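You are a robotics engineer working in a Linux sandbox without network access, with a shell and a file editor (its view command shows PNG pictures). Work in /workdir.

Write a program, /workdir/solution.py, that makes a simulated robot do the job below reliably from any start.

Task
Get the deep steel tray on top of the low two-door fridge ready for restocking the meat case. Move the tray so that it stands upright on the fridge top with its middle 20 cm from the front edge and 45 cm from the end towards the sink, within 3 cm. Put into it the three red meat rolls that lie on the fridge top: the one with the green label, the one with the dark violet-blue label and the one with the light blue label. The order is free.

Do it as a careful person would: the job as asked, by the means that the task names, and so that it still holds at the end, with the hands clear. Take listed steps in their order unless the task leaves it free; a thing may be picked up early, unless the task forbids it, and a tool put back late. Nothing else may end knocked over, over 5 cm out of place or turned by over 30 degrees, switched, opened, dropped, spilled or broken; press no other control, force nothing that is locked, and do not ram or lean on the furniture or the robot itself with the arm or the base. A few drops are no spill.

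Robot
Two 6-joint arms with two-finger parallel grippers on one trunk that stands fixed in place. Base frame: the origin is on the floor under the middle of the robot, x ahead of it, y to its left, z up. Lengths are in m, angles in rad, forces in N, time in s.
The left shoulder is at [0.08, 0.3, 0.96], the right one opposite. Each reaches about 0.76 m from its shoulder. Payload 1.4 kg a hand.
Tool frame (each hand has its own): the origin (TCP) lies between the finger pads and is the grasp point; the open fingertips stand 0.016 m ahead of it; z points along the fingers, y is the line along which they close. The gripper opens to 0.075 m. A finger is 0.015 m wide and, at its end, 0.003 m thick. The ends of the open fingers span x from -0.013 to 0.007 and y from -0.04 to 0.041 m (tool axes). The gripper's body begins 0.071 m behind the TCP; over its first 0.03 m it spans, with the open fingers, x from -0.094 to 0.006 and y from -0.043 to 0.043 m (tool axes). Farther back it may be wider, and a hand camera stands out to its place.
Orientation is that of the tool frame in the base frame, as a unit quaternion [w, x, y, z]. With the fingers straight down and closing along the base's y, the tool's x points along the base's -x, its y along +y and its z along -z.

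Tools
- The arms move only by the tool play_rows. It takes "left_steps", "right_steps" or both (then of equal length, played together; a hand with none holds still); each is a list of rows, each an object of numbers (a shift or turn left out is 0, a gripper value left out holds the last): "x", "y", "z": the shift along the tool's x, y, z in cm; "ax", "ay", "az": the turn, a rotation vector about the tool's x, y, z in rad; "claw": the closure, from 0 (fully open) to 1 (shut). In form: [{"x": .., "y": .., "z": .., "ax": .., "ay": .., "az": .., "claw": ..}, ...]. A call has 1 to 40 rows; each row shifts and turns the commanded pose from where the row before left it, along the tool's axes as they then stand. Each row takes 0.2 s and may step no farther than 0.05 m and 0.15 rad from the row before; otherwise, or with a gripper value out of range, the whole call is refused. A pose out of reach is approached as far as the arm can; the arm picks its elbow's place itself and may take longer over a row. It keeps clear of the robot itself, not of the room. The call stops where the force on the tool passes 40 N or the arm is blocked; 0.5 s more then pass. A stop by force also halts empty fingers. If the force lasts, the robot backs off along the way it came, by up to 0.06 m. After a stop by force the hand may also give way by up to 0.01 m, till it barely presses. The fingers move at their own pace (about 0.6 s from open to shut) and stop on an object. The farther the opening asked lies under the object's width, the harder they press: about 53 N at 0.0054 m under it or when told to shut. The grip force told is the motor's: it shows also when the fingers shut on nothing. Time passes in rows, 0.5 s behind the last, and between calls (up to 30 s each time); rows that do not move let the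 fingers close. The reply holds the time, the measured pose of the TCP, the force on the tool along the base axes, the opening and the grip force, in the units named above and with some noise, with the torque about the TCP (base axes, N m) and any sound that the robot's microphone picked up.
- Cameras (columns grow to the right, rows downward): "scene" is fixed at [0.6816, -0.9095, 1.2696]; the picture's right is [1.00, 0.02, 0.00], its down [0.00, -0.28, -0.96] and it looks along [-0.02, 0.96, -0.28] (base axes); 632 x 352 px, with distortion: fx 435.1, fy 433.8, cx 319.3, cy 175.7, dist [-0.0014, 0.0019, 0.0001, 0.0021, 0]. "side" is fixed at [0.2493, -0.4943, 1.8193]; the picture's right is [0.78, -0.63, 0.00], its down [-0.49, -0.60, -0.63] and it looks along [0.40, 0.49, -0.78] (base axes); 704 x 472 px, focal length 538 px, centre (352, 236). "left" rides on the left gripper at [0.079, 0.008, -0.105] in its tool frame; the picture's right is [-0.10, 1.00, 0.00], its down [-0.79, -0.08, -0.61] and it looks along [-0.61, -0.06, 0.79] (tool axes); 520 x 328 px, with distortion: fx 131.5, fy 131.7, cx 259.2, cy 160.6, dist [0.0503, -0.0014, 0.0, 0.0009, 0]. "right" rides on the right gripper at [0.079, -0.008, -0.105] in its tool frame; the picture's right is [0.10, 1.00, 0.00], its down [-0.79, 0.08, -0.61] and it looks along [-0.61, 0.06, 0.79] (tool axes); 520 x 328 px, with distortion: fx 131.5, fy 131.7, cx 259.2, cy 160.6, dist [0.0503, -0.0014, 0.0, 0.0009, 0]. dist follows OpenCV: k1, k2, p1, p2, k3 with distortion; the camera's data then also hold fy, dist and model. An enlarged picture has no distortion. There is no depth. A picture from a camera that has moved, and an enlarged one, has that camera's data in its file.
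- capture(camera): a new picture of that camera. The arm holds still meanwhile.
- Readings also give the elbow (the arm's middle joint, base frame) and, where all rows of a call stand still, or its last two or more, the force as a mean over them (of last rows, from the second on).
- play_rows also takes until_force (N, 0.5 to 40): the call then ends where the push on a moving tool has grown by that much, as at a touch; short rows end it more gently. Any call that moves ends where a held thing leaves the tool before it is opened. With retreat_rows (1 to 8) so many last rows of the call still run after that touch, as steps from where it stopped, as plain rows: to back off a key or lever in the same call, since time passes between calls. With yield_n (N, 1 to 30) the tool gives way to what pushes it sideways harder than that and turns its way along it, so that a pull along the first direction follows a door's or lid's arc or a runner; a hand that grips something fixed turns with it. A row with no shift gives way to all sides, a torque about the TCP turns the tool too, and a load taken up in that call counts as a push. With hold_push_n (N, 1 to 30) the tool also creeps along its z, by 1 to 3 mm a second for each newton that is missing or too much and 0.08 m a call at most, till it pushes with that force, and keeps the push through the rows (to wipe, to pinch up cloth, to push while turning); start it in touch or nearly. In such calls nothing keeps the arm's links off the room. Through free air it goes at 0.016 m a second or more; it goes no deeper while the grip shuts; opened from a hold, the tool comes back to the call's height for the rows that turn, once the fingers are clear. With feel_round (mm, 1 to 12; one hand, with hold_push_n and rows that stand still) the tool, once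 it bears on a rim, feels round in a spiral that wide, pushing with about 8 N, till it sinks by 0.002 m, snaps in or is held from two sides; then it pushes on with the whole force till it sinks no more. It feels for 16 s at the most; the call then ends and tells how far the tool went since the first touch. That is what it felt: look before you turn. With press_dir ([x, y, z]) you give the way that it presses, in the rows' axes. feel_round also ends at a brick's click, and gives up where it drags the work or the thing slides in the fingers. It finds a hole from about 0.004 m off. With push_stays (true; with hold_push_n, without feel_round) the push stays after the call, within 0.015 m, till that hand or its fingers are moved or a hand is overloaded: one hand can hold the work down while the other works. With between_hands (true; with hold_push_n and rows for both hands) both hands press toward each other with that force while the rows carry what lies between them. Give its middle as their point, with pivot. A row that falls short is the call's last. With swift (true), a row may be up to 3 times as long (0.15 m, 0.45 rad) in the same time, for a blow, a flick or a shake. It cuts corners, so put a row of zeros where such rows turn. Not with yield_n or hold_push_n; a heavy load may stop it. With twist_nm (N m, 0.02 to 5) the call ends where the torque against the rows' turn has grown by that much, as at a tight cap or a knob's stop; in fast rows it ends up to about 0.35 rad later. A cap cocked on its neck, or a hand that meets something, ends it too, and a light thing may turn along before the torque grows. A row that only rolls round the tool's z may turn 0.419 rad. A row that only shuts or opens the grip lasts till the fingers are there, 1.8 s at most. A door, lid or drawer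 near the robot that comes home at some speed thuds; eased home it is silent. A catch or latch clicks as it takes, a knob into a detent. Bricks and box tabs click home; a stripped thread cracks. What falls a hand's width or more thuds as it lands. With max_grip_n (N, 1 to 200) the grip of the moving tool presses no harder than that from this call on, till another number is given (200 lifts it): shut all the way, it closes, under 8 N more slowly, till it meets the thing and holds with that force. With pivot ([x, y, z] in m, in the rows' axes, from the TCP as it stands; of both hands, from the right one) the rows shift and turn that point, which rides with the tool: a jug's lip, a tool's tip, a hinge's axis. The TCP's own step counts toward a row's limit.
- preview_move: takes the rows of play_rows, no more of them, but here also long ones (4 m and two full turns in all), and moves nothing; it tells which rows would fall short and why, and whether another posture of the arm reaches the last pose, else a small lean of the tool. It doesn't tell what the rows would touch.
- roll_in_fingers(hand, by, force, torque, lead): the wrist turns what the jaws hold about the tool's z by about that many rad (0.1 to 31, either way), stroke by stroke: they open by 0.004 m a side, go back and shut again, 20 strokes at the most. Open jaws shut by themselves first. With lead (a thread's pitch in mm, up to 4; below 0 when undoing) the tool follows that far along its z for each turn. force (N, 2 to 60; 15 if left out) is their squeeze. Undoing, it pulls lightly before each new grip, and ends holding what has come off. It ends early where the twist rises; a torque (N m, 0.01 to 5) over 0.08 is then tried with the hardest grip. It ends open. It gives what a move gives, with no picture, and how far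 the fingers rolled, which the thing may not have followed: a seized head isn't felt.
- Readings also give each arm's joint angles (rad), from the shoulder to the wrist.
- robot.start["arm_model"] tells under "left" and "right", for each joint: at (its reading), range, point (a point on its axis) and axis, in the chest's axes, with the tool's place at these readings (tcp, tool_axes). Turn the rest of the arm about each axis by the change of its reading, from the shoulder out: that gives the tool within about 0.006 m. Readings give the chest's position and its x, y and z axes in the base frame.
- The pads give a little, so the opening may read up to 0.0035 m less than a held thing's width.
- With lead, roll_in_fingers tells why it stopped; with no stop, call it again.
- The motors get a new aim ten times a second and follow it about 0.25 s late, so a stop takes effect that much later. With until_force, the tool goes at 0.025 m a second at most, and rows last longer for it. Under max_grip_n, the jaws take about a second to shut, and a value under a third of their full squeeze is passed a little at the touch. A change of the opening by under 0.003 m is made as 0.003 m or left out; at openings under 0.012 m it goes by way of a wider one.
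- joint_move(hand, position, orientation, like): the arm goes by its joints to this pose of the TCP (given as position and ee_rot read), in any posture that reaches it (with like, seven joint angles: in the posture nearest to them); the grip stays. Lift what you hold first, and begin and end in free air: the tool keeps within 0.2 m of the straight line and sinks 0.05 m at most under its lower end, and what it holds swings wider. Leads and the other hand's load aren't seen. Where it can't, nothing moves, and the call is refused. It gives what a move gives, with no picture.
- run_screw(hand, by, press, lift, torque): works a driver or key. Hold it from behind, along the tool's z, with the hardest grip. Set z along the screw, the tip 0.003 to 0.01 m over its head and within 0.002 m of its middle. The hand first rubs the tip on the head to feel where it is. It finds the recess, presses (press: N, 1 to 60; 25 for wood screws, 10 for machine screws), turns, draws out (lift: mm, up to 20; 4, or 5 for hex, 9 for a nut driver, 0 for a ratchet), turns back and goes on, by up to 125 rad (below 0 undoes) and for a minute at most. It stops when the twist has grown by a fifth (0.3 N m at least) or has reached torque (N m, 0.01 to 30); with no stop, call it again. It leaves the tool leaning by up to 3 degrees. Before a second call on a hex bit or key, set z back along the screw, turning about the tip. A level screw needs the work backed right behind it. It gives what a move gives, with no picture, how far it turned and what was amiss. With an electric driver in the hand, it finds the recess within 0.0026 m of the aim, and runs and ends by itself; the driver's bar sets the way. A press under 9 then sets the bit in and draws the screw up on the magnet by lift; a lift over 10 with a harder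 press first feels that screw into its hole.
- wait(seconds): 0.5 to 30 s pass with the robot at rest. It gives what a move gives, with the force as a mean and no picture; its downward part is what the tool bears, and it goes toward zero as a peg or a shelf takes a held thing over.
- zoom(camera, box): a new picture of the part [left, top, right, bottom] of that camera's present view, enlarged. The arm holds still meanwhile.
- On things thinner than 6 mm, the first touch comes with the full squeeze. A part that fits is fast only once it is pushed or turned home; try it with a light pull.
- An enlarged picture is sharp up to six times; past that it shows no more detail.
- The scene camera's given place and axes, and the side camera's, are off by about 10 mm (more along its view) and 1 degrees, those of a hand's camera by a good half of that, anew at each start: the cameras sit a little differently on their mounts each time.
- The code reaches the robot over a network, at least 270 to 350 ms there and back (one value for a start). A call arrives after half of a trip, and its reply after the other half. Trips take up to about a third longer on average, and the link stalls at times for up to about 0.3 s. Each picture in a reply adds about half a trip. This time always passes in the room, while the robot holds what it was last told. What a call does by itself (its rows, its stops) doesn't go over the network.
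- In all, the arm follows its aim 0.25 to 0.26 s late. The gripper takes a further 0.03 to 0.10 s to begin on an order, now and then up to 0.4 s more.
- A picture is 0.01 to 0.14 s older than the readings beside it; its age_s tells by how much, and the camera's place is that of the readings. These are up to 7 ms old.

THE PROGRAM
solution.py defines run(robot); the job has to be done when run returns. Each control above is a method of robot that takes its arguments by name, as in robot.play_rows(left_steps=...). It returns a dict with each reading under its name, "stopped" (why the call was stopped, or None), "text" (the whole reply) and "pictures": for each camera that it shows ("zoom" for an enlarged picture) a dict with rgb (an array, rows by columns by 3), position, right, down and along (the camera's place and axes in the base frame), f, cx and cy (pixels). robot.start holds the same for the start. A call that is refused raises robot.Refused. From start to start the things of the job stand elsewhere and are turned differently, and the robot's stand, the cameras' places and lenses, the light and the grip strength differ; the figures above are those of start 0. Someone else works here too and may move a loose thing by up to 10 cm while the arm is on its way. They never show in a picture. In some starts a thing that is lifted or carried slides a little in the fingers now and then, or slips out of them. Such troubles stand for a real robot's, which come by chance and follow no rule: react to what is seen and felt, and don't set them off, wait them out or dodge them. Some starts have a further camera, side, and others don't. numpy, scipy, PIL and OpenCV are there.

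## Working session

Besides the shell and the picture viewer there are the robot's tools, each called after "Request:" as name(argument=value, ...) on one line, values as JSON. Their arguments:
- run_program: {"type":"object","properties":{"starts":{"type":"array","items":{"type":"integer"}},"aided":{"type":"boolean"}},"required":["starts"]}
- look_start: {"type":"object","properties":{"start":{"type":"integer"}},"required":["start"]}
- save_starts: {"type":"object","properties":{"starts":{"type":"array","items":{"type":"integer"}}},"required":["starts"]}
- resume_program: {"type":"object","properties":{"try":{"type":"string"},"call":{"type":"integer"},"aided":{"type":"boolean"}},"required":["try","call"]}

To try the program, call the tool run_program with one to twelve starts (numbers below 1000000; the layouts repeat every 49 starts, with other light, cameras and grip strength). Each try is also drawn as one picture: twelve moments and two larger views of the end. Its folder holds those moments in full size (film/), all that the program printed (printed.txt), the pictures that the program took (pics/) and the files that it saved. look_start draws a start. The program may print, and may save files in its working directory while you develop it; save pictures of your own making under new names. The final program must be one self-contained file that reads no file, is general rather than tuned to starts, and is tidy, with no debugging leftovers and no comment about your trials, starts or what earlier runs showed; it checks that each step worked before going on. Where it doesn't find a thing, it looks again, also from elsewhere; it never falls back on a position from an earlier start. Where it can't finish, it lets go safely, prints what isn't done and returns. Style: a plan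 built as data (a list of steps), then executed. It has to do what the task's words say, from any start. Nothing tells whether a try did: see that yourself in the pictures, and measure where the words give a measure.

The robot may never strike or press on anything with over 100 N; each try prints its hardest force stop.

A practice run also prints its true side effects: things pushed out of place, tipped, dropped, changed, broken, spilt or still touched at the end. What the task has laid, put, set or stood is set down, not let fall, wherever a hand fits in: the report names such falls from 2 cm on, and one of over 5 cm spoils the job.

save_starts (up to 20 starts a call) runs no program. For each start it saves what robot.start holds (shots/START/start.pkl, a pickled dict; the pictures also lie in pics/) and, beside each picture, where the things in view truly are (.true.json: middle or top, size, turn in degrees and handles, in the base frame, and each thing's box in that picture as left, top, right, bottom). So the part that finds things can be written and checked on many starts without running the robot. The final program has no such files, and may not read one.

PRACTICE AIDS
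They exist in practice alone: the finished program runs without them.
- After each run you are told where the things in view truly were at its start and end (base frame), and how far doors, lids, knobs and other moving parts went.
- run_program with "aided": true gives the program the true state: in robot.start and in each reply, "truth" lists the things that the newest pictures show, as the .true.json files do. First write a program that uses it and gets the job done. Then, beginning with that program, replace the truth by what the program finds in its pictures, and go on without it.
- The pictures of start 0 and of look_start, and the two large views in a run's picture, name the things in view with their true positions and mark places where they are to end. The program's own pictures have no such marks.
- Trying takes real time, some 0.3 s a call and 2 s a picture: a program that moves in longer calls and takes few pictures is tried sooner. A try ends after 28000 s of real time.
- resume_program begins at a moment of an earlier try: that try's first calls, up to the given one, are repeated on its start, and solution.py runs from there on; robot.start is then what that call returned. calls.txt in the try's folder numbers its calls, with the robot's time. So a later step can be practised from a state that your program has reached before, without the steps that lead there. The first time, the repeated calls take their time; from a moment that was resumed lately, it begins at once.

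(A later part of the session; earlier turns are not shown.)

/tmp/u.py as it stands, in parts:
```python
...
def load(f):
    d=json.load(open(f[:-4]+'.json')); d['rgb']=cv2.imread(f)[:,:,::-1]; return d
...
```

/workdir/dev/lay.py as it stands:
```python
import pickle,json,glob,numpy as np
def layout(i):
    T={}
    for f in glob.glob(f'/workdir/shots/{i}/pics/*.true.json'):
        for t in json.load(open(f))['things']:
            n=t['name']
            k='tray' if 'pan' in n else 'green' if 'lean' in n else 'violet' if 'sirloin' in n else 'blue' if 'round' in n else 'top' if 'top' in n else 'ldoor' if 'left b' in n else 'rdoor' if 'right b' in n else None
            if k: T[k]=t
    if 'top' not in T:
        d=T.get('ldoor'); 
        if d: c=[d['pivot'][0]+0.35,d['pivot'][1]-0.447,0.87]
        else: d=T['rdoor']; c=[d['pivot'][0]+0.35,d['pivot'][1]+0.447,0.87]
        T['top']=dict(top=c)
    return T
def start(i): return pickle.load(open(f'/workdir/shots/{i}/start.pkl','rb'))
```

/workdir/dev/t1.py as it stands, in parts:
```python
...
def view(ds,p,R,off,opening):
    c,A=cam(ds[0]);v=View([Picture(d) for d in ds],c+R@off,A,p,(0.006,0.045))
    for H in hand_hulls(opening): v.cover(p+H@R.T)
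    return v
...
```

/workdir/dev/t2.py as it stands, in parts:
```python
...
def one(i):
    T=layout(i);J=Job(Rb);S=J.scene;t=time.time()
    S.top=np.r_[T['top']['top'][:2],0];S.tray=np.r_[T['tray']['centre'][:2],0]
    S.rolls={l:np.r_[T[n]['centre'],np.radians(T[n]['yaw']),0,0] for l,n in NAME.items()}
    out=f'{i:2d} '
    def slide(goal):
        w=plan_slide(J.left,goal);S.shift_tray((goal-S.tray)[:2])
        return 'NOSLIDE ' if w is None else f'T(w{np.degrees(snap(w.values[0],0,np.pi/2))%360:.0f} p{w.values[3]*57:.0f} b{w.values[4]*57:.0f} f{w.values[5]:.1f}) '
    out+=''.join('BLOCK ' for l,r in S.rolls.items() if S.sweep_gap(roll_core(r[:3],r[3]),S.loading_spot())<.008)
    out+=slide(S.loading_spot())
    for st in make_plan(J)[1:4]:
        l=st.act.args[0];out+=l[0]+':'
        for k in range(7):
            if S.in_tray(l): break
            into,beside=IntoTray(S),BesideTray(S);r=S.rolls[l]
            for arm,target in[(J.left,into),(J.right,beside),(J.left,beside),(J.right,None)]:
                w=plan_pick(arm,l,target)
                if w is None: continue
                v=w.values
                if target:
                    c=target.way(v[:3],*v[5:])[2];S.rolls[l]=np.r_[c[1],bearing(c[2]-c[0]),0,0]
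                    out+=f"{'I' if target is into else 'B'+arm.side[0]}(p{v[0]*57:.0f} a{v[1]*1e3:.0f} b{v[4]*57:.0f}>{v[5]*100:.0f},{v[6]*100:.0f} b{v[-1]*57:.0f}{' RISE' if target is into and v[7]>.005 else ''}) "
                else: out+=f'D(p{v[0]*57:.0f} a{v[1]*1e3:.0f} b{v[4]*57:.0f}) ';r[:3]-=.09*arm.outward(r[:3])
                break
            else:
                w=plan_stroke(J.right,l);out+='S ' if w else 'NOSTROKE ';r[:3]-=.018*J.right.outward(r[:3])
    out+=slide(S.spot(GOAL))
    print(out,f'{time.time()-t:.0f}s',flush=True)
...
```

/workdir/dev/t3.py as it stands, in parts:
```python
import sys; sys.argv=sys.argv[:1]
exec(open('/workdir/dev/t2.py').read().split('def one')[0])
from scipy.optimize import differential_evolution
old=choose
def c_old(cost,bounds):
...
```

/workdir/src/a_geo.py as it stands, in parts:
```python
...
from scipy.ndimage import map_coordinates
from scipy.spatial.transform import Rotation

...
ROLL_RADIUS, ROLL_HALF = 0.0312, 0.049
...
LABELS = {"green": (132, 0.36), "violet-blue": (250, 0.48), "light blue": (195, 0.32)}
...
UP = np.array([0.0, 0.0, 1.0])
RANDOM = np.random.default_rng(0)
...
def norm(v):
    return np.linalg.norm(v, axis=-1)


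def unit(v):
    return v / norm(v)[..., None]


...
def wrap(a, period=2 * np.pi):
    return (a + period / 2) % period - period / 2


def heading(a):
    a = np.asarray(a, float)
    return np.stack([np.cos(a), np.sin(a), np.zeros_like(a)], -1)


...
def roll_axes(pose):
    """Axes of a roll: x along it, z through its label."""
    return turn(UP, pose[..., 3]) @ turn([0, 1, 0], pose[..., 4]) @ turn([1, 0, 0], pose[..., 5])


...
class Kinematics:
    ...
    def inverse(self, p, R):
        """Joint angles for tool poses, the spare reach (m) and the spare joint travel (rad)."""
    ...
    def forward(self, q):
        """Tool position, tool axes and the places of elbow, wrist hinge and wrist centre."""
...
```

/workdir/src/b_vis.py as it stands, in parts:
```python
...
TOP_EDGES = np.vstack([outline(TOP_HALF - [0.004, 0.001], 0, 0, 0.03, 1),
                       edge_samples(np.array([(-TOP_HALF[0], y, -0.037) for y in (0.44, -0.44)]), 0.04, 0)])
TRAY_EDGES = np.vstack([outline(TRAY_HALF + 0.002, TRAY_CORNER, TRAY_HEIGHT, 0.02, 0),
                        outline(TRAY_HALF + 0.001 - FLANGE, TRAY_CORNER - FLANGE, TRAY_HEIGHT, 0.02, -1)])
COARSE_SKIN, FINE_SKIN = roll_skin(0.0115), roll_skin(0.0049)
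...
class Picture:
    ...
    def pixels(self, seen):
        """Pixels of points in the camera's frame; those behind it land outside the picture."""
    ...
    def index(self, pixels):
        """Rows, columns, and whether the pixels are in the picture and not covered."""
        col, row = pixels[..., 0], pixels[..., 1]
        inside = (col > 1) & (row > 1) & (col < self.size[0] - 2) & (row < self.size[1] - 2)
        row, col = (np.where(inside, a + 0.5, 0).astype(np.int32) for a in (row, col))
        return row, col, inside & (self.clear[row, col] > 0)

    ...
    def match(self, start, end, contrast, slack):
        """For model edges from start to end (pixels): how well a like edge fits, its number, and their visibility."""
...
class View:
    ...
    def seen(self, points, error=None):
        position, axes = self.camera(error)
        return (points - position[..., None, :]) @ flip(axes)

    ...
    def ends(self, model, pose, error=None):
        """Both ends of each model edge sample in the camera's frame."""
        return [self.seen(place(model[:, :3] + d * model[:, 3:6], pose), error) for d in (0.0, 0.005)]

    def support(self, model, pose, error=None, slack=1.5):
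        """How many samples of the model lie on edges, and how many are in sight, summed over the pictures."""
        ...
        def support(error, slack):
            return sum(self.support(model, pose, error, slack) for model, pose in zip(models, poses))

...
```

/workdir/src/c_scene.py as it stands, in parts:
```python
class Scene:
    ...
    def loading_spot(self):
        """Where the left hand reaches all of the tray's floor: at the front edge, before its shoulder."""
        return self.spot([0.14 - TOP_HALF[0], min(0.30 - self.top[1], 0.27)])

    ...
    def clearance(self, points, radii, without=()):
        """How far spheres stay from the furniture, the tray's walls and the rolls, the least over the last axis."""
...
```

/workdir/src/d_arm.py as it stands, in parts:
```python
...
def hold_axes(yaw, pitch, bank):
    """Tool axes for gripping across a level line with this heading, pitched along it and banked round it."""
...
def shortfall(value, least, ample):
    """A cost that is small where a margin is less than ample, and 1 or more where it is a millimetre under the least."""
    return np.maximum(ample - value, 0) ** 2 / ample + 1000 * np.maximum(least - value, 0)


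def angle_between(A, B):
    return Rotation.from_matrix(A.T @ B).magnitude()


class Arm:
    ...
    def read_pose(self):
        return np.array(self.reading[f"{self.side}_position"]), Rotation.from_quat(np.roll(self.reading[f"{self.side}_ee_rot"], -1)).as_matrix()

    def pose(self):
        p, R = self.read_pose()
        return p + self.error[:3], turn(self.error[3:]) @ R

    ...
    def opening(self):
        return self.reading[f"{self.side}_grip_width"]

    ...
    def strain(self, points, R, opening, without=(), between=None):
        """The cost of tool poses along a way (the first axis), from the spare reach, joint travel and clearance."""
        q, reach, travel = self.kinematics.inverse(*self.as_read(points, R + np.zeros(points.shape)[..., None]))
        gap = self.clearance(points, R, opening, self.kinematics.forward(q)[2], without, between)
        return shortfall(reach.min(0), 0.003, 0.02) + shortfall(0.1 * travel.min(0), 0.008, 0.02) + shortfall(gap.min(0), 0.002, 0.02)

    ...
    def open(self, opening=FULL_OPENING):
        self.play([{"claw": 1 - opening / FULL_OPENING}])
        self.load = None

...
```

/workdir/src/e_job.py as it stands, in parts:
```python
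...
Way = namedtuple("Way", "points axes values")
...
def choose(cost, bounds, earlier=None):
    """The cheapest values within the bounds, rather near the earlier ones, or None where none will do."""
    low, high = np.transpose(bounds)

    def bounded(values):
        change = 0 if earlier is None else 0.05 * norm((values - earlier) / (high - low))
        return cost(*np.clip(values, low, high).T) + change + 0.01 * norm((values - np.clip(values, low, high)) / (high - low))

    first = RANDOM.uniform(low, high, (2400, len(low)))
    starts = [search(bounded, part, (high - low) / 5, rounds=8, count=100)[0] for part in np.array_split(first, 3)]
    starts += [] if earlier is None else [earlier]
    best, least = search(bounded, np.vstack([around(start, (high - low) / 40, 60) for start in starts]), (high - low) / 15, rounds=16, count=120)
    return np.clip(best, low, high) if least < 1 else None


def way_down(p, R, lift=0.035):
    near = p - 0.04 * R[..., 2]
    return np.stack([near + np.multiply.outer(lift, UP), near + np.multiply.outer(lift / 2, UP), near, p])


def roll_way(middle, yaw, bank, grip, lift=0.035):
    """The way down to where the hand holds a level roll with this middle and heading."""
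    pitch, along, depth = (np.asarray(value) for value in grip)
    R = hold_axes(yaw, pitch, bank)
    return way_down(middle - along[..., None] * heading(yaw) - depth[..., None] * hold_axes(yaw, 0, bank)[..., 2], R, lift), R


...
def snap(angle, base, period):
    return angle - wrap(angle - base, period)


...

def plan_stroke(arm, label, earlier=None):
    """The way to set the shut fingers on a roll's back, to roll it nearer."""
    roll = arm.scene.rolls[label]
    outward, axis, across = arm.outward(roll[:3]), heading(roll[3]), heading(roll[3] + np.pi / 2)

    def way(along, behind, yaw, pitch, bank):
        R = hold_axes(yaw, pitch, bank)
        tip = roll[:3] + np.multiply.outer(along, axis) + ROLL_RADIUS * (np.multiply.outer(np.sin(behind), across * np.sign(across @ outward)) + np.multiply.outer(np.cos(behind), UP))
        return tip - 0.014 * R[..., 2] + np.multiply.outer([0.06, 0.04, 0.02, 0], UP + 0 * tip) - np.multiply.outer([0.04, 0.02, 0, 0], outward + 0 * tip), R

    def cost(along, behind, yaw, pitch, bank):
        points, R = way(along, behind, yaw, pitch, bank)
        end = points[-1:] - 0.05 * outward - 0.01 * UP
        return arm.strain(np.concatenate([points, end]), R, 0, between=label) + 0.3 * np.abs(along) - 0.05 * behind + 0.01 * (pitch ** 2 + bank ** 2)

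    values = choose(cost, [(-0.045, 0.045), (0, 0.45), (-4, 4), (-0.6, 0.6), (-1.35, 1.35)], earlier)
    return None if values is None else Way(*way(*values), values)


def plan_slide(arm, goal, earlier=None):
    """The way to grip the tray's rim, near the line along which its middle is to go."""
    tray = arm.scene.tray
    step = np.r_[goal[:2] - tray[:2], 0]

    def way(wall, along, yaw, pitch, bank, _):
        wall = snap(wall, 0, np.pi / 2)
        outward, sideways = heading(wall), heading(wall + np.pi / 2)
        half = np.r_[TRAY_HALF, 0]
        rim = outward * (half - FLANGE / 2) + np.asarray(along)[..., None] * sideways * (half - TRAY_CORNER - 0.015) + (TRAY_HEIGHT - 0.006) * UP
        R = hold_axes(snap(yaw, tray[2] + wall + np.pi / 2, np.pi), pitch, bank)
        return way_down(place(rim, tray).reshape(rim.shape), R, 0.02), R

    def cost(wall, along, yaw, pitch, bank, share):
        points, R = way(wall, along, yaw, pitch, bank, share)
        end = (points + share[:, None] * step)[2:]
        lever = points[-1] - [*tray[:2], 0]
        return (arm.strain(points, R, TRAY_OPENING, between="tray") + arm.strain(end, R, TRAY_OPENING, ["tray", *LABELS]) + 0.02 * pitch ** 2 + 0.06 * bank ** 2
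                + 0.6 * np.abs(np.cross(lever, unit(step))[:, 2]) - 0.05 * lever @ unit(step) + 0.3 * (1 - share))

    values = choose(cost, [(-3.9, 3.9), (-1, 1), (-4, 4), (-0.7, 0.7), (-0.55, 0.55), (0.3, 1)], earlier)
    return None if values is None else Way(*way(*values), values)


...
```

```bash
cd /workdir && export OMP_NUM_THREADS=1 OPENBLAS_NUM_THREADS=1; python3 - <<'E'
s=open('src/a_geo.py').read()
s=s.replace("from scipy.spatial","from scipy.optimize import differential_evolution\nfrom scipy.spatial")
open('src/a_geo.py','w').write(s)
s=open('src/e_job.py').read()
a=s.index("    low, high = np.transpose(bounds)\n\n    def bounded")
b=s.index("def way_down")
s=s[:a]+'''    def total(values):
        return cost(*values) + (0 if earlier is None else 0.1 * norm((values.T - earlier) / np.ptp(bounds, 1)))

    best = differential_evolution(total, bounds, "randtobest1bin", maxiter=130, popsize=140 // len(bounds), tol=0.003, recombination=0.8,
                                  rng=RANDOM, x0=earlier, polish=False, updating="deferred", vectorized=True)
    return best.x if best.fun < 1 else None


'''+s[b:]
a=s.index("def plan_stroke");b=s.index("def plan_slide")
s=s[:a]+'''def plan_stroke(arm, label, earlier=None):
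    """The way to set the shut fingers on a roll, as far behind its top as they get, to roll it nearer."""
    roll = arm.scene.rolls[label]
    outward, axis, across = arm.outward(roll[:3]), heading(roll[3]), heading(roll[3] + np.pi / 2)
    across *= np.sign(across @ outward)
    path = np.outer([0.06, 0.04, 0.02, 0, -0.01], UP) - np.outer([0.03, 0.015, 0, 0, 0.05], outward)

    def way(along, behind, yaw, pitch, bank):
        R = hold_axes(yaw, pitch, bank)
        tip = roll[:3] + np.outer(along, axis) + ROLL_RADIUS * (np.outer(np.sin(behind), across) + np.outer(np.cos(behind), UP))
        return tip - 0.013 * R[..., 2] + path[:, None], R

    def cost(along, behind, yaw, pitch, bank):
        points, R = way(along, behind, yaw, pitch, bank)
        shank = arm.scene.clearance((points[3] - 0.02 * R[..., 2])[:, None], 0.01, ("top", "tray"))
        return arm.strain(points, R, 0, between=label) + shortfall(shank, -0.004, 0.002) + 0.4 * np.abs(along) - 0.08 * behind + 0.02 * pitch ** 2

    values = choose(cost, [(-0.045, 0.045), (0, 1.0), (-4, 4), (-0.6, 0.6), (-1.35, 1.35)], earlier)
    if values is not None:
        points, R = way(*values)
        return Way(points[:4, 0], R, values)


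'''+s[b:]
open('src/e_job.py','w').write(s)
s=open('dev/t2.py').read()
s=s.replace("out+='S ' if w else 'NOSTROKE ';r[:3]-=.018*J.right.outward(r[:3])","out+=f'S{norm(r[:2]-J.right.kinematics.base[:2]):.2f}({w.values[1]*57:.0f},p{w.values[3]*57:.0f},b{w.values[4]*57:.0f}) ' if w else 'NOSTROKE ';r[:3]-=.025*J.right.outward(r[:3])")
open('dev/t2.py','w').write(s)
E
python3 dev/t2.py
```

```text
multiprocessing.pool.RemoteTraceback: 
"""
Traceback (most recent call last):
TypeError: choose.<locals>.total() takes 1 positional argument but 15 were given

The above exception was the direct cause of the following exception:

Traceback (most recent call last):
TypeError: The map-like callable must be of the form f(func, iterable)

The above exception was the direct cause of the following exception:

Traceback (most recent call last):
  File "/workdir/dev/t2.py", line 16, in one
    out+=slide(S.loading_spot())
         ~~~~~^^^^^^^^^^^^^^^^^^
  File "/workdir/dev/t2.py", line 13, in slide
    w=plan_slide(J.left,goal);S.shift_tray((goal-S.tray)[:2])
  File "e_job", line 157, in plan_slide
  File "e_job", line 28, in choose
        out+=f"{'I' if target is into else 'B'+arm.side[0]}(p{v[0]*57:.0f} a{v[1]*1e3:.0f} b{v[4]*57:.0f}>{v[5]*100:.0f},{v[6]*100:.0f} b{v[-1]*57:.0f}{' RISE' if target is into and v[7]>.005 else ''}) "
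RuntimeError: The map-like callable must be of the form f(func, iterable), returning a sequence of numbers the same length as 'iterable'
"""

The above exception was the direct cause of the following exception:

Traceback (most recent call last):
  File "/workdir/dev/t2.py", line 37, in <module>
    Pool(2).map(one,[int(a) for a in sys.argv[1:]] or range(49),1)
    ~~~~~~~~~~~^^^^^^^^^^^^^^^^^^^^^^^^^^^^^^^^^^^^^^^^^^^^^^^^^^^
RuntimeError: The map-like callable must be of the form f(func, iterable), returning a sequence of numbers the same length as 'iterable'
```

```bash
cd /workdir && export OMP_NUM_THREADS=1 OPENBLAS_NUM_THREADS=1; sed -i 's/bounds, "randtobest1bin"/bounds, strategy="randtobest1bin"/' src/e_job.py; python3 dev/t2.py 2>&1 | tail -50 | cut -c1-330
```

```text
Still running in the background as job /tmp/bash_jobs.1000/ef8d72487f4a (pid 3759).
```

```bash
cd /workdir && cat > dev/dbg.py <<'E'

# ---------------------------------------------------------------- debugging wrappers
import builtins, time, traceback, pickle
np.set_printoptions(precision=1, suppress=True, linewidth=200)
TRUE = {}; CLOCK = [0]; NPIC = [0]; RAW = []
def log(*a):
    with open('log.txt', 'a') as f: builtins.print(f'{CLOCK[0]:5.0f}', *a, file=f)
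def print(*a):
    log('PRINT', *a); builtins.print(*a)
class Spy:
    def __init__(s, robot): s.r = robot; s.start = robot.start; s.Refused = robot.Refused; s.note(robot.start)
    def note(s, r):
        CLOCK[0] = r.get('clock', CLOCK[0])
        for t in r.get('truth') or []:
            n = t['name']
            k = 'tray' if 'pan' in n else 'green' if 'lean' in n else 'violet-blue' if 'sirloin' in n else 'light blue' if 'round' in n else 'top' if 'top' in n else None
            if k: TRUE[k] = t
        if r is not s.start:
            for l in r['text'].split('\n'):
                if l and not l.startswith(('left_', 'right_', 'chest', 'clock', 'picture', 'truth')) and 'joints allow' not in l and 'pictures' not in l and r.get('right_position'): log('   !', l[:200])
        return r
    def __getattr__(s, n): return lambda **k: s.note(getattr(s.r, n)(**k))
def mm(v): return np.round(np.asarray(v) * 1000).astype(int)
def dg(v): return np.round(np.degrees(v)).astype(int)
def versus(S, names):
    out = ''
    for n in names:
        if n == 'tray' and S.tray is not None:
            out += f" tray{mm(S.tray[:2])}{dg(S.tray[2])}" + (f"e{mm(S.tray[:2] - TRUE[n]['centre'][:2])}{dg(wrap(S.tray[2] - np.radians(TRUE[n]['yaw'] + 90), np.pi))}" if n in TRUE else '')
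        elif n in S.rolls:
            p = S.rolls[n]
            out += f" {n[0]}{mm(p[:2])}{dg(p[3])},s{dg(wrap(p[5]))}" + (f"e{mm(p[:3] - TRUE[n]['centre'])}{dg(wrap(p[3] - np.radians(TRUE[n]['yaw']), np.pi))}" if n in TRUE else '')
    return out
def draw(view, pic, S, k=2, extra=()):
    im = pic.rgb[:, :, ::-1].copy(); im[pic.clear == 0] = im[pic.clear == 0] * 0.7 + [40, 0, 0]
    im = cv2.resize(im, None, fx=k, fy=k, interpolation=cv2.INTER_CUBIC)
    dot_ = lambda u, c: cv2.circle(im, tuple(((u + 0.5) * k * 16 - 8).astype(int).tolist()), 18, c, -1, cv2.LINE_AA, 4)
    for m, p in ((TOP_EDGES, S.top), (TRAY_EDGES, S.tray)):
        if p is None: continue
        a, b = map(pic.pixels, view.ends(m, np.array(p))); d, _, vis = pic.match(a, b, m[:, 6], 1.5)
        for u, dd, v in zip(a, d, vis):
            if v: dot_(u, (0, 255, 0) if dd > .5 else (0, 200, 255) if dd > .25 else (0, 0, 255))
    for p in [*S.rolls.values(), *extra]:
        X = FINE_SKIN.points @ roll_axes(p).T + p[:3]; u = pic.pixels(view.seen(X)).clip(-3000, 3000)
        cv2.polylines(im, [cv2.convexHull(((u + .5) * k * 16 - 8).astype(np.int32))], True, (0, 255, 255), 1, cv2.LINE_AA, 4)
    return im
def save(tag, ims):
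    NPIC[0] += 1; cv2.imwrite(f'd{NPIC[0]:02d}_{tag}.jpg', np.vstack([cv2.resize(i, (1040, 656)) for i in ims])); return f'd{NPIC[0]:02d}'
def hook(cls, name):
    def deco(f):
        old = getattr(cls, name); setattr(cls, name, lambda *a, **k: f(old, *a, **k))
    return deco
VIEWS = []
@hook(Arm, 'look')
def _(old, s, *a):
    v = old(s, *a); VIEWS.append(v)
    RAW.append(dict(side=s.side, pose=s.read_pose(), opening=s.opening(), position=v.position, axes=v.axes, true=dict(TRUE), load=s.load and (s.load.label, s.load.grip), clock=CLOCK[0],
                    scene=pickle.loads(pickle.dumps((s.scene.top, s.scene.tray, s.scene.rolls))), pics=[dict(rgb=p.rgb, f=p.focal[0], fy=p.focal[1], cx=p.centre[0], cy=p.centre[1], dist=p.dist) for p in v.pictures]))
    return v
@hook(Job, 'survey')
def _(old, s):
    VIEWS.clear(); old(s); S = s.scene
    log('SURVEY', save('survey', [draw(v, v.pictures[-1], S) for v in VIEWS]), f'#{len(RAW)-1}', s.missing or '', versus(S, ['tray', *LABELS]), f"top e{mm(S.top[:2] - TRUE['top']['top'][:2])}{np.degrees(S.top[2]):.1f}" if 'top' in TRUE and S.top is not None and NPIC[0] == 1 else '')
@hook(Job, 'check_roll')
def _(old, s, arm, label):
    try: old(s, arm, label)
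    finally: log('  roll', save('roll', [draw(VIEWS[-1], VIEWS[-1].pictures[0], s.scene)]), f'#{len(RAW)-1}', versus(s.scene, [label]), 'arm', mm(arm.error[:3]), dg(arm.error[3:]))
@hook(Job, 'check_tray')
def _(old, s, arm):
    try: old(s, arm)
    finally:
        v = VIEWS[-1]; v.error = arm.error.copy()
        log('  tray', save('tray', [draw(v, v.pictures[0], s.scene)]), f'#{len(RAW)-1}', versus(s.scene, ['tray']), 'arm', mm(arm.error[:3]), dg(arm.error[3:]), '%.2f' % np.divide(*v.support(TRAY_EDGES, s.scene.tray)))
@hook(Job, 'check_load')
def _(old, s, arm, view):
    g = arm.load.grip; old(s, arm, view); h = arm.load.grip; t = TRUE.get(arm.load.label)
    c = arm.load.points(*arm.read_pose())
    log('  load', dg(g[0]), mm(g[1:]), '->', dg(h[0]), mm(h[1:]), 'tilt', dg(np.arcsin(unit(c[2] - c[0])[2])), f"e{mm(c[1] - t['centre'])} true z {t['centre'][2]}" if t else '')
@hook(Arm, 'descend')
def _(old, s, way, tol):
    try: old(s, way, tol)
    finally: log('  down', s.side, np.round(way.values, 3).tolist(), 'miss', mm(s.pose()[0] - way.points[-1]), dg(angle_between(s.pose()[1], way.axes)), 'cmd', mm(s.command[0] - s.read_pose()[0]))
@hook(Arm, 'grip')
def _(old, s, f):
    old(s, f); log('  grip', s.side, s.opening(), s.reading[s.side + '_grip_force'])
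@hook(Arm, 'open')
def _(old, s, *a):
    p = s.read_pose()[0]; old(s, *a); log('  open', s.side, mm(p), mm(s.read_pose()[0] - p), s.opening())
@hook(Arm, 'slide')
def _(old, s, step):
    p = s.read_pose(); old(s, step); log('  slide', mm(step), mm(s.read_pose()[0] - p[0]), dg(Rotation.from_matrix(s.read_pose()[1] @ p[1].T).as_rotvec()))
@hook(Job, 'take')
def _(old, s, arm, label, target, way):
    log('TAKE', arm.side, label, type(target).__name__); return old(s, arm, label, target, way)
@hook(Job, 'stroke')
def _(old, s, arm, label):
    log('STROKE', label); return old(s, arm, label)
@hook(Job, 'move_tray')
def _(old, s, goal):
    log('MOVE TRAY', mm(goal[:2])); return old(s, goal)
plain_run = run
def run(robot):
    t = time.process_time()
    try: plain_run(Spy(robot))
    except Exception: log(traceback.format_exc()); builtins.print('CRASH')
    log('cpu', round(time.process_time() - t))
    pickle.dump(RAW, open('raw.pkl', 'wb'))
E
cat > mk.sh <<'E'
cd /workdir; cat src/a_geo.py src/b_vis.py src/c_scene.py src/d_arm.py src/e_job.py $1 > solution.py; python3 -m py_compile solution.py && wc -l solution.py
E
cat /tmp/bash_jobs.1000/ef8d72487f4a/stdout
```

```text
 0 T(w180 p0 b13 f1.0) v:I(p17 a0 b23>0,10 b13) g:Br(p24 a0 b5>0,0 b0) I(p15 a0 b-10>-0,-9 b-14) l:Br(p51 a10 b28>0,-0 b-0) I(p17 a0 b-10>-0,2 b7) T(w90 p15 b0 f1.0)  18s
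 1 T(w180 p-1 b-14 f1.0) v:I(p16 a0 b8>0,-10 b-13) g:I(p24 a20 b23>-1,9 b12) l:D(p40 a50 b-26) Br(p38 a0 b-14>0,-0 b0) I(p17 a-0 b-10>0,-2 b-8) T(w90 p15 b2 f1.0)  19s
 2 T(w180 p5 b-8 f1.0) v:I(p26 a-10 b21>2,10 b23) g:Br(p19 a0 b-0>0,-0 b0) I(p16 a0 b-11>0,-10 b-14) l:Br(p51 a-0 b5>-0,0 b-1) I(p17 a0 b-10>-0,-2 b-7) T(w90 p18 b-1 f1.0)  18s
 3 T(w180 p0 b11 f1.0) v:I(p14 a-0 b22>1,9 b19) g:Br(p30 a-0 b-20>-0,-0 b0) I(p15 a0 b-10>-0,-9 b-15) l:D(p40 a50 b-26) Br(p38 a-0 b-15>-0,-0 b0) I(p17 a-0 b-10>-0,-2 b-6) T(w90 p15 b2 f1.0)  24s
 4 T(w180 p3 b27 f1.0) v:I(p16 a0 b-20>0,-10 b-14) g:Br(p19 a-0 b18>0,0 b0) I(p15 a0 b-10>-0,9 b14) l:D(p51 a50 b28) Br(p50 a0 b3>0,0 b-1) I(p17 a0 b-10>0,-2 b-6) T(w90 p16 b1 f1.0)  24s
 5 T(w180 p1 b11 f1.0) v:I(p33 a19 b-23>0,-8 b-18) g:Br(p32 a0 b-13>0,0 b0) I(p15 a-0 b-10>0,10 b16) l:S0.78(57,p-5,b-71) S0.75(57,p-4,b-71) D(p51 a50 b-7) Br(p46 a-0 b0>0,-0 b-0) I(p17 a0 b-10>0,2 b7) T(w90 p15 b1 f1.0)  35s
 6 T(w180 p-1 b-24 f1.0) v:I(p29 a-19 b17>2,-10 b-28) g:Br(p26 a0 b-10>0,0 b0) I(p14 a2 b-15>-1,10 b23) l:S0.71(44,p-12,b56) S0.69(53,p-9,b-50) Br(p50 a-10 b-28>0,0 b-1) I(p20 a19 b-14>-0,-2 b-8) T(w90 p22 b-4 f1.0)  30s
 7 T(w180 p-0 b-10 f1.0) v:I(p26 a-8 b1>2,-10 b-24) g:Br(p13 a-0 b-0>0,-0 b-0) I(p13 a0 b9>-0,9 b13) l:Br(p51 a0 b-28>0,-0 b-0) I(p14 a-0 b-8>0,-1 b-9) T(w90 p13 b2 f1.0)  17s
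 9 T(w180 p-0 b9 f1.0) v:I(p13 a0 b11>0,9 b13) g:Br(p15 a0 b0>0,0 b0) I(p13 a0 b-7>0,-9 b-13) l:D(p51 a50 b4) Br(p44 a0 b-0>0,0 b0) I(p14 a0 b-8>0,-1 b-8) T(w90 p13 b2 f1.0)  23s
 8 T(w180 p-1 b-15 f1.0) v:I(p14 a0 b21>-0,9 b13) g:Br(p20 a-0 b-0>0,0 b0) I(p13 a-0 b9>-0,-9 b-13) l:S0.76(26,p-3,b74) S0.74(34,p-7,b66) S0.71(45,p-14,b-56) Br(p50 a8 b-28>0,0 b1) I(p14 a-0 b9>-0,1 b8) T(w90 p13 b2 f1.0)  35s
10 T(w180 p-4 b-9 f1.0) v:I(p31 a-17 b0>2,-9 b-15) g:Br(p36 a-0 b-4>0,-0 b-0) I(p15 a-0 b-15>-1,9 b22) l:S0.74(57,p8,b71) Br(p51 a20 b29>-0,-0 b4) I(p18 a11 b18>-1,2 b14) T(w90 p20 b-2 f1.0)  23s
12 T(w180 p3 b16 f1.0) v:I(p33 a20 b-20>0,-10 b-18) g:Br(p13 a0 b-9>-0,0 b0) I(p13 a-0 b-7>-0,9 b13) l:D(p51 a50 b-9) Br(p46 a0 b0>-0,-0 b0) I(p14 a-0 b-7>0,-2 b-7) T(w90 p12 b2 f1.0)  22s
11 T(w180 p-3 b-18 f1.0) v:I(p20 a20 b-23>-1,-10 b-10) g:Br(p30 a-0 b-3>0,-0 b-0) I(p15 a-0 b-11>-0,9 b17) l:S0.78(22,p-5,b-77) S0.75(28,p-4,b-73) S0.73(38,p-10,b-63) S0.70(46,p-12,b-55) S0.68(53,p-10,b-48) Br(p51 a-0 b28>-0,0 b-0) I(p17 a0 b-10>-0,2 b7) T(w90 p16 b1 f1.0)  48s
13 T(w180 p-0 b-10 f1.0) v:I(p17 a16 b-23>-0,10 b12) g:Br(p13 a0 b-0>0,-0 b-0) I(p13 a-0 b-7>0,-9 b-13) l:Br(p51 a-0 b28>-0,-0 b0) I(p14 a-0 b-7>0,1 b8) T(w90 p12 b1 f1.0)  16s
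14 T(w180 p-1 b-8 f1.0) v:I(p31 a-12 b-2>2,9 b21) g:Br(p44 a0 b-9>0,0 b-0) I(p15 a0 b-10>-0,-9 b-14) l:S0.78(57,p-5,b-72) S0.76(57,p-3,b-71) D(p51 a50 b-28) Br(p46 a0 b0>-0,0 b-0) I(p17 a0 b-10>0,-2 b-8) T(w90 p15 b2 f1.0)  30s
15 T(w180 p1 b14 f1.0) v:I(p16 a-0 b-23>0,-10 b-15) g:Br(p24 a-0 b0>0,-0 b0) I(p15 a-0 b-10>0,9 b15) l:S0.71(42,p-10,b58) S0.69(50,p-13,b50) S0.66(56,p-10,b45) S0.64(57,p-8,b-40) S0.61(57,p-0,b38) Br(p19 a0 b24>-0,-0 b-0) I(p17 a-0 b-11>0,2 b7) T(w90 p15 b1 f1.0)  53s
17 T(w180 p-1 b-14 f1.0) v:I(p17 a0 b14>0,-10 b-13) g:I(p29 a-11 b24>2,10 b26) l:Br(p51 a0 b23>0,-0 b1) I(p17 a1 b-11>-0,-2 b-9) T(w90 p15 b2 f1.0)  13s
16 T(w180 p-2 b-15 f1.0) v:I(p13 a-0 b13>-0,9 b13) g:Br(p13 a0 b19>0,-0 b-0) I(p13 a0 b-7>0,-9 b-13) l:S0.74(33,p-6,b-68) S0.72(42,p-10,b59) S0.69(50,p-14,b-51) S0.67(56,p-10,b45) S0.64(57,p-5,b41) I(p50 a10 b27>4,-1 b-19 RISE) T(w90 p12 b2 f1.0)  49s
18 T(w180 p-1 b-14 f1.0) v:I(p40 a-0 b-23>3,-8 b-32) g:Br(p19 a0 b-14>-0,0 b0) I(p13 a1 b13>-0,9 b20) l:Br(p51 a19 b-28>-0,0 b0) I(p20 a-3 b-10>2,2 b-1) T(w90 p16 b0 f1.0)  18s
19 T(w180 p-1 b-10 f1.0) v:I(p14 a0 b-8>-0,-9 b-13) g:I(p45 a20 b26>1,10 b9 RISE) l:S0.64(57,p-6,b-40) S0.61(57,p-0,b37) Br(p13 a-0 b24>-0,-0 b0) I(p14 a0 b9>0,1 b13) T(w90 p13 b1 f1.0)  28s
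20 T(w180 p-2 b-11 f1.0) v:I(p16 a0 b-12>0,-10 b-12) g:Br(p22 a0 b-8>-0,-0 b-0) I(p13 a-0 b-7>0,9 b13) l:S0.67(53,p-11,b47) S0.65(57,p-6,b-43) Br(p51 a-20 b-28>0,0 b0) I(p15 a-0 b-8>0,-1 b-7) T(w90 p13 b2 f1.0)  31s
21 T(w180 p-2 b-23 f1.0) v:I(p16 a0 b20>-0,10 b14) g:Br(p19 a-0 b-19>-0,0 b-0) I(p15 a0 b-10>0,-10 b-14) l:S0.72(40,p-12,b60) Br(p50 a10 b-28>-0,-0 b-0) I(p17 a-0 b-10>0,-2 b-7) T(w90 p15 b1 f1.0)  22s
22 T(w180 p-6 b-12 f1.0) v:I(p32 a-12 b2>2,-9 b-15) g:Br(p10 a-0 b8>0,-0 b-0) I(p13 a1 b-11>0,9 b14) l:D(p51 a50 b20) Br(p49 a0 b0>-0,0 b0) I(p15 a-0 b11>-0,1 b-0) T(w90 p14 b-2 f1.0)  19s
23 T(w180 p1 b8 f1.0) v:I(p17 a0 b17>0,10 b12) g:I(p51 a6 b28>3,-4 b13 RISE) l:Br(p51 a-0 b28>0,-0 b0) I(p19 a-1 b11>2,6 b-11 RISE) T(w90 p11 b2 f1.0)  13s
25 T(w90 p16 b0 f1.0) v:I(p16 a0 b13>-0,10 b13) g:I(p47 a-8 b27>3,-7 b-25) l:Br(p49 a0 b-0>-0,0 b0) I(p24 a-17 b-11>2,2 b-2) T(w90 p16 b1 f1.0)  11s
24 T(w180 p4 b-8 f1.0) v:I(p30 a-11 b-0>2,-9 b-22) g:Br(p25 a0 b-15>-0,-0 b0) I(p13 a0 b-10>0,9 b19) l:S0.76(24,p-8,b-76) S0.74(35,p-7,b-67) S0.71(43,p-13,b-57) S0.69(51,p-11,b51) S0.66(57,p-11,b-44) Br(p50 a-0 b28>0,-0 b1) I(p17 a0 b-10>0,2 b7) T(w90 p15 b1 f1.0)  43s
26 BLOCK T(w180 p1 b-16 f1.0) v:I(p14 a4 b5>-1,-10 b-25) g:I(p32 a-2 b23>2,8 b21) l:S0.78(23,p-4,b76) S0.75(28,p-6,b72) S0.73(39,p-8,b63) S0.70(47,p-13,b54) Br(p50 a0 b-28>-0,0 b1) I(p20 a17 b-14>-1,-2 b-5) T(w90 p17 b2 f1.0)  35s
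27 T(w180 p-0 b-13 f1.0) v:I(p14 a0 b-17>-0,9 b12) g:Br(p34 a0 b0>-0,0 b0) I(p13 a0 b-7>-0,-9 b-13) l:S0.77(57,p-0,b-72) S0.74(57,p9,b-69) Br(p51 a20 b-29>0,-0 b1) I(p15 a-0 b-8>0,-1 b-8) T(w90 p12 b2 f1.0)  27s
28 T(w180 p2 b-25 f1.0) v:I(p21 a20 b-19>-1,-10 b-11) g:Br(p26 a-0 b0>0,-0 b0) I(p16 a2 b-15>-1,9 b19) l:S0.76(57,p0,b-72) D(p51 a50 b-26) Br(p50 a-0 b-0>0,-0 b0) I(p19 a18 b-14>-0,2 b6) T(w90 p23 b-4 f1.0)  29s
29 T(w180 p-1 b-9 f1.0) v:I(p18 a-0 b24>1,10 b11) g:I(p48 a0 b27>3,-7 b-30) l:Br(p45 a-0 b26>0,-0 b-0) I(p22 a-18 b14>2,2 b-1) T(w90 p15 b2 f1.0)  14s
30 T(w180 p-7 b-5 f1.0) v:I(p16 a-0 b7>-0,10 b14) g:I(p50 a20 b27>1,-10 b-10 RISE) l:Br(p51 a-0 b4>0,-0 b-0) I(p17 a-0 b-10>-0,2 b8) T(w90 p15 b1 f1.0)  13s
31 T(w180 p2 b-14 f1.0) v:I(p17 a0 b18>0,-10 b-13) g:I(p51 a15 b28>4,7 b25 RISE) l:Br(p50 a0 b-7>0,0 b0) I(p23 a-16 b-10>2,-3 b-18 RISE) T(w90 p15 b3 f1.0)  14s
33 T(w180 p0 b12 f1.0) v:I(p17 a0 b19>0,-10 b-13) g:Br(p18 a-0 b-0>0,-0 b0) I(p15 a0 b-10>0,9 b15) l:Br(p31 a-0 b24>0,-0 b0) I(p17 a0 b-10>0,-2 b-7) T(w90 p15 b1 f1.0)  20s
32 T(w180 p3 b21 f1.0) v:I(p30 a-14 b17>2,9 b19) g:I(p41 a18 b-25>0,-9 b-13 RISE) l:S0.75(57,p-3,b-71) D(p51 a50 b-17) Br(p47 a-0 b-0>-0,-0 b-0) I(p17 a-0 b-10>-0,-1 b-8) T(w90 p15 b2 f1.0)  28s
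34 T(w180 p-1 b-16 f1.0) v:I(p17 a1 b-24>0,10 b12) g:I(p51 a15 b28>4,-7 b-24 RISE) l:S0.73(37,p-10,b63) Br(p51 a19 b-28>-0,0 b0) I(p19 a-16 b9>2,3 b14 RISE) T(w90 p13 b1 f1.0)  20s
36 T(w180 p2 b-26 f1.0) v:I(p16 a-0 b9>-0,10 b14) g:I(p44 a-0 b-26>3,-7 b-30) l:S0.70(49,p-12,b53) S0.67(55,p-12,b-46) Br(p50 a0 b28>0,0 b1) I(p22 a-17 b-13>2,2 b-1) T(w90 p15 b1 f1.0)  27s
35 T(w180 p1 b-17 f1.0) v:I(p14 a0 b24>-1,10 b26) g:Br(p35 a-0 b-2>-0,-0 b0) I(p14 a0 b-16>-1,-9 b-24) l:S0.76(24,p-9,b-76) S0.74(34,p-8,b-67) S0.71(43,p-12,b58) S0.69(51,p-12,b50) S0.66(56,p-8,b45) S0.64(57,p-5,b-40) Br(p48 a-20 b28>0,-0 b-6) T(w90 p22 b-4 f1.0)  48s
38 T(w180 p-5 b-18 f1.0) v:I(p33 a-0 b-25>3,8 b19) g:Br(p19 a-0 b18>-0,0 b0) I(p15 a-0 b-10>-0,-9 b-15) l:Br(p51 a20 b-19>0,-0 b1) I(p19 a0 b-9>1,-2 b-1) T(w90 p16 b1 f1.0)  17s
37 T(w180 p2 b-8 f1.0) v:I(p15 a0 b24>0,-9 b-12) g:Br(p28 a0 b0>0,-0 b0) I(p14 a0 b-11>-0,9 b13) l:D(p51 a50 b-27) Br(p50 a0 b-3>0,0 b0) I(p14 a0 b-11>-0,-1 b-9) T(w90 p14 b-2 f1.0)  21s
40 T(w180 p-4 b-18 f1.0) v:I(p17 a-0 b22>-0,-10 b-13) g:Br(p19 a0 b-7>0,-0 b-0) I(p15 a0 b-10>-0,10 b14) l:S0.73(57,p7,b-66) Br(p50 a10 b-28>-0,0 b-0) I(p18 a-2 b-10>0,-2 b-7) T(w90 p16 b1 f1.0)  22s
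39 T(w180 p-2 b-12 f1.0) v:I(p17 a0 b14>0,10 b12) g:I(p37 a19 b23>0,-7 b-8) l:S0.76(57,p-4,b-71) S0.74(57,p1,b-69) D(p50 a50 b-0) Br(p42 a0 b-0>0,0 b-0) I(p15 a-0 b-7>0,2 b7) T(w90 p11 b2 f1.0)  31s
41 T(w180 p0 b-12 f1.0) v:I(p16 a0 b10>0,10 b14) g:I(p36 a-0 b25>3,-8 b-31) l:Br(p50 a-0 b7>-0,0 b-0) I(p19 a0 b-10>1,2 b-0) T(w90 p15 b1 f1.0)  12s
43 T(w180 p-2 b-8 f1.0) v:I(p16 a0 b-15>0,9 b12) g:Br(p24 a-0 b-0>0,-0 b0) I(p13 a-0 b-11>0,-9 b-13) l:D(p51 a50 b29) Br(p47 a0 b16>0,-0 b0) I(p15 a-0 b11>0,1 b3) T(w90 p15 b-2 f1.0)  22s
42 T(w180 p4 b-8 f1.0) v:I(p13 a-0 b-14>-0,-9 b-13) g:Br(p27 a-0 b0>0,0 b0) I(p13 a0 b-8>0,9 b13) l:S0.76(27,p-3,b-74) S0.73(37,p-8,b-64) S0.71(46,p-13,b55) S0.68(53,p-11,b-49) D(p51 a0 b28) Br(p34 a0 b15>0,0 b-0) I(p15 a0 b9>0,-1 b-9) T(w90 p13 b2 f1.0)  42s
45 T(w180 p1 b-9 f1.0) v:I(p17 a0 b23>1,-10 b-12) g:I(p30 a-3 b24>2,9 b26) l:Br(p34 a-0 b0>-0,0 b-0) I(p15 a-0 b-8>0,-1 b-8) T(w90 p13 b2 f1.0)  14s
44 T(w180 p-0 b-22 f1.0) v:I(p15 a3 b-2>-1,-10 b-21) g:Br(p29 a-0 b0>0,0 b-0) I(p15 a5 b-18>-0,9 b23) l:S0.77(57,p-5,b-71) S0.74(57,p-3,b-71) D(p51 a50 b-4) Br(p43 a-0 b0>-0,-0 b0) I(p20 a19 b-14>-0,-2 b-5) T(w90 p17 b1 f1.0)  35s
46 T(w90 p26 b3 f1.0) v:I(p38 a-0 b-0>3,8 b32) g:Br(p18 a0 b0>0,-0 b-0) I(p13 a3 b13>0,-9 b-19) l:Br(p50 a0 b-1>-0,-0 b-0) I(p21 a-16 b-9>2,-1 b0) T(w90 p15 b2 f1.0)  15s
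48 T(w180 p-1 b-10 f1.0) v:I(p13 a0 b22>0,-9 b-13) g:I(p44 a20 b25>1,8 b1 RISE) l:Br(p51 a20 b-28>-0,-0 b-8) I(p15 a0 b-8>-0,-1 b0) T(w90 p12 b2 f1.0)  13s
47 T(w90 p16 b1 f1.0) v:I(p30 a-3 b21>2,8 b17) g:Br(p38 a0 b-7>-0,-0 b-0) I(p15 a0 b-10>-0,-9 b-15) l:S0.73(38,p-9,b63) S0.70(47,p-12,b-54) S0.68(55,p-9,b-48) Br(p50 a-0 b-28>-0,-0 b0) I(p18 a-1 b-11>-0,-2 b-1) T(w90 p16 b1 f1.0)  33s
```

```bash
cd /workdir && export OMP_NUM_THREADS=1 OPENBLAS_NUM_THREADS=1; for d in runs/007_start14 runs/008_start14 runs/007_start11; do echo $d; cat $d/log.txt $d/printed.txt 2>/dev/null | grep -E "stroke|blue|leant" | cut -c1-100| head -24; done; cat > dev/t4.py <<'E'
import sys; sys.argv=sys.argv[:1]
exec(open('/workdir/dev/t2.py').read().split('def one')[0])
J=Job(Rb);S=J.scene;S.top=np.array([.75,.08,0]);S.tray=S.loading_spot();arm=J.right
for al,dp,op in((.02,.006,.075),(.05,.006,.075),(.06,.011,.075),(.065,.014,.072)):
  s=''
  for rel in(0,15,30,45,60,75,90):
    S.rolls={'green':np.array([.8,-.3,ROLL_HEIGHT,np.radians(rel),0,0])};roll=S.rolls['green']
    def cost(pitch,along,depth,yaw,bank):
        P,R=roll_way(roll[:3],snap(yaw,roll[3],np.pi),bank,(pitch,along,depth))
        best=np.zeros(len(pitch))+1;K=arm.kinematics
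        off=np.zeros((len(pitch),3))
        for _ in range(3):
            q,reach,travel=K.inverse(P+off,R+0*P[...,None]);off[:,0]+=reach.min(0)-.003
        gap=arm.clearance(P,R,op,K.forward(q)[2]-off[:,None],(),'green').min(0)
        return -(.8+off[:,0]-.06)+100*np.maximum(.002-gap,0)+10*np.maximum(.08-travel.min(0),0)
    b=min((differential_evolution(lambda v:cost(*v),[(-1.3,1.3),(-al,al),(-.004,dp),(-4,4),(-1.3,1.3)],strategy='randtobest1bin',popsize=25,maxiter=100,vectorized=True,updating='deferred',polish=False,tol=1e-3) for _ in range(2)),key=lambda b:b.fun)
    s+=f'{rel}:{-b.fun:.3f}(p{b.x[0]*57:.0f} b{b.x[4]*57:.0f}) '
  print(al,dp,op,s)
E
python3 dev/t4.py
```

```text
runs/007_start14
      blue:[0.835, -0.201, 0.901],-172.0,0
stroke 0 r 0.781 rel 1 theta 61 (array([ 0.0677,  1.175 ,  0.4062,  0.4957, -0.0014,  1.5715]), np.f
      blue:[0.842, -0.2, 0.901],-171.0,0
      blue:[0.827, -0.202, 0.901],-174.0,0
      blue:[0.827, -0.202, 0.901],-174.0,0
stroke 1 r 0.773 rel 1 theta 58 (array([ 0.0692,  1.1635,  0.383 ,  0.5828, -0.0012,  1.5716]), np.f
      blue:[0.833, -0.201, 0.901],-173.0,0
      blue:[0.823, -0.202, 0.901],-174.0,0
      blue:[0.823, -0.202, 0.901],-174.0,0
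stroke 2 r 0.769 rel 1 theta 58 (array([ 0.0696,  1.1266,  0.4552,  0.5475, -0.0013,  1.5716]), np.f
      blue:[0.832, -0.201, 0.901],-174.0,0
      blue:[0.813, -0.203, 0.901],-176.0,0
      blue:[0.813, -0.203, 0.901],-176.0,0
stroke 3 r 0.759 rel 3 theta 55 (array([ 0.0713,  1.1049,  0.4529,  0.6239, -0.0011,  1.5716]), np.f
      blue:[0.821, -0.202, 0.901],-176.0,0
      blue:[0.807, -0.204, 0.901],-177.0,0
      blue:[0.807, -0.204, 0.901],-177.0,0
runs/008_start14
      blue:[0.835, -0.201, 0.901],-172.0,0
stroke 0 r 0.781 rel 1 theta 77 a,b -0.0 0
      blue:[0.835, -0.201, 0.901],-172.0,0
   ! the right wrist leant on something, up to 8 N
      blue:[0.832, -0.202, 0.901],-172.0,0
      blue:[0.832, -0.202, 0.901],-172.0,0
stroke 1 r 0.778 rel 1 theta 77 a,b -0.0 0
      blue:[0.834, -0.201, 0.901],-172.0,0
   ! the right wrist leant on something, up to 17 N
      blue:[0.82, -0.203, 0.901],-172.0,0
      blue:[0.82, -0.203, 0.901],-172.0,0
stroke 2 r 0.766 rel 1 theta 77 a,b 0.015 0
      blue:[0.823, -0.203, 0.901],-172.0,0
   ! the right wrist leant on something, up to 11 N
      blue:[0.806, -0.205, 0.901],-172.0,0
      blue:[0.806, -0.205, 0.901],-172.0,0
runs/007_start11
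      blue:[0.83, -0.186, 0.901],-62.0,0
stroke 0 r 0.778 rel 70 theta 76 (array([ 0.1092,  1.3432,  0.3168,  0.1552, -0.0018,  1.5712]), np.
      blue:[0.83, -0.186, 0.901],-62.0,0
      blue:[0.818, -0.192, 0.901],-63.0,26
      blue:[0.818, -0.192, 0.901],-63.0,26
stroke 1 r 0.766 rel 71 theta 70 (array([ 0.1025,  1.2693,  0.3635,  0.2871, -0.0017,  1.5714]), np.
      blue:[0.819, -0.192, 0.901],-63.0,24
      blue:[0.807, -0.198, 0.901],-64.0,51
      blue:[0.807, -0.198, 0.901],-64.0,51
stroke 2 r 0.754 rel 72 theta 67 (array([ 0.0955,  1.1988,  0.4541,  0.3193, -0.0016,  1.5715]), np.
      blue:[0.808, -0.197, 0.901],-64.0,49
      blue:[0.787, -0.208, 0.902],-64.0,91
      blue:[0.782, -0.21, 0.901],-64.0,103
stroke 3 r 0.727 rel 71 theta 58 (array([ 0.0829,  1.1149,  0.477 ,  0.5374, -0.0013,  1.5716]), np.
      blue:[0.785, -0.209, 0.901],-64.0,96
      blue:[0.766, -0.218, 0.901],-64.0,134
      blue:[0.769, -0.216, 0.901],-64.0,129
0.02 0.006 0.075 0:0.722(p57 b-30) 15:0.739(p57 b-30) 30:0.706(p50 b-28) 45:0.682(p40 b-26) 60:0.666(p40 b-26) 75:0.628(p40 b-26) 90:0.600(p0 b-25) 
0.05 0.006 0.075 0:0.752(p57 b-29) 15:0.769(p57 b-30) 30:0.710(p40 b-26) 45:0.702(p40 b-26) 60:0.676(p40 b-26) 75:0.628(p40 b-26) 90:0.600(p0 b-25) 
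0.06 0.011 0.075 0:0.770(p60 b-38) 15:0.792(p60 b-38) 30:0.739(p41 b-34) 45:0.735(p41 b-34) 60:0.713(p41 b-34) 75:0.670(p40 b-34) 90:0.645(p0 b-33) 
0.065 0.014 0.072 0:0.780(p61 b-44) 15:0.805(p61 b-45) 30:0.756(p40 b-40) 45:0.756(p40 b-40) 60:0.738(p40 b-40) 75:0.700(p40 b-40) 90:0.678(p1 b-40) 
```

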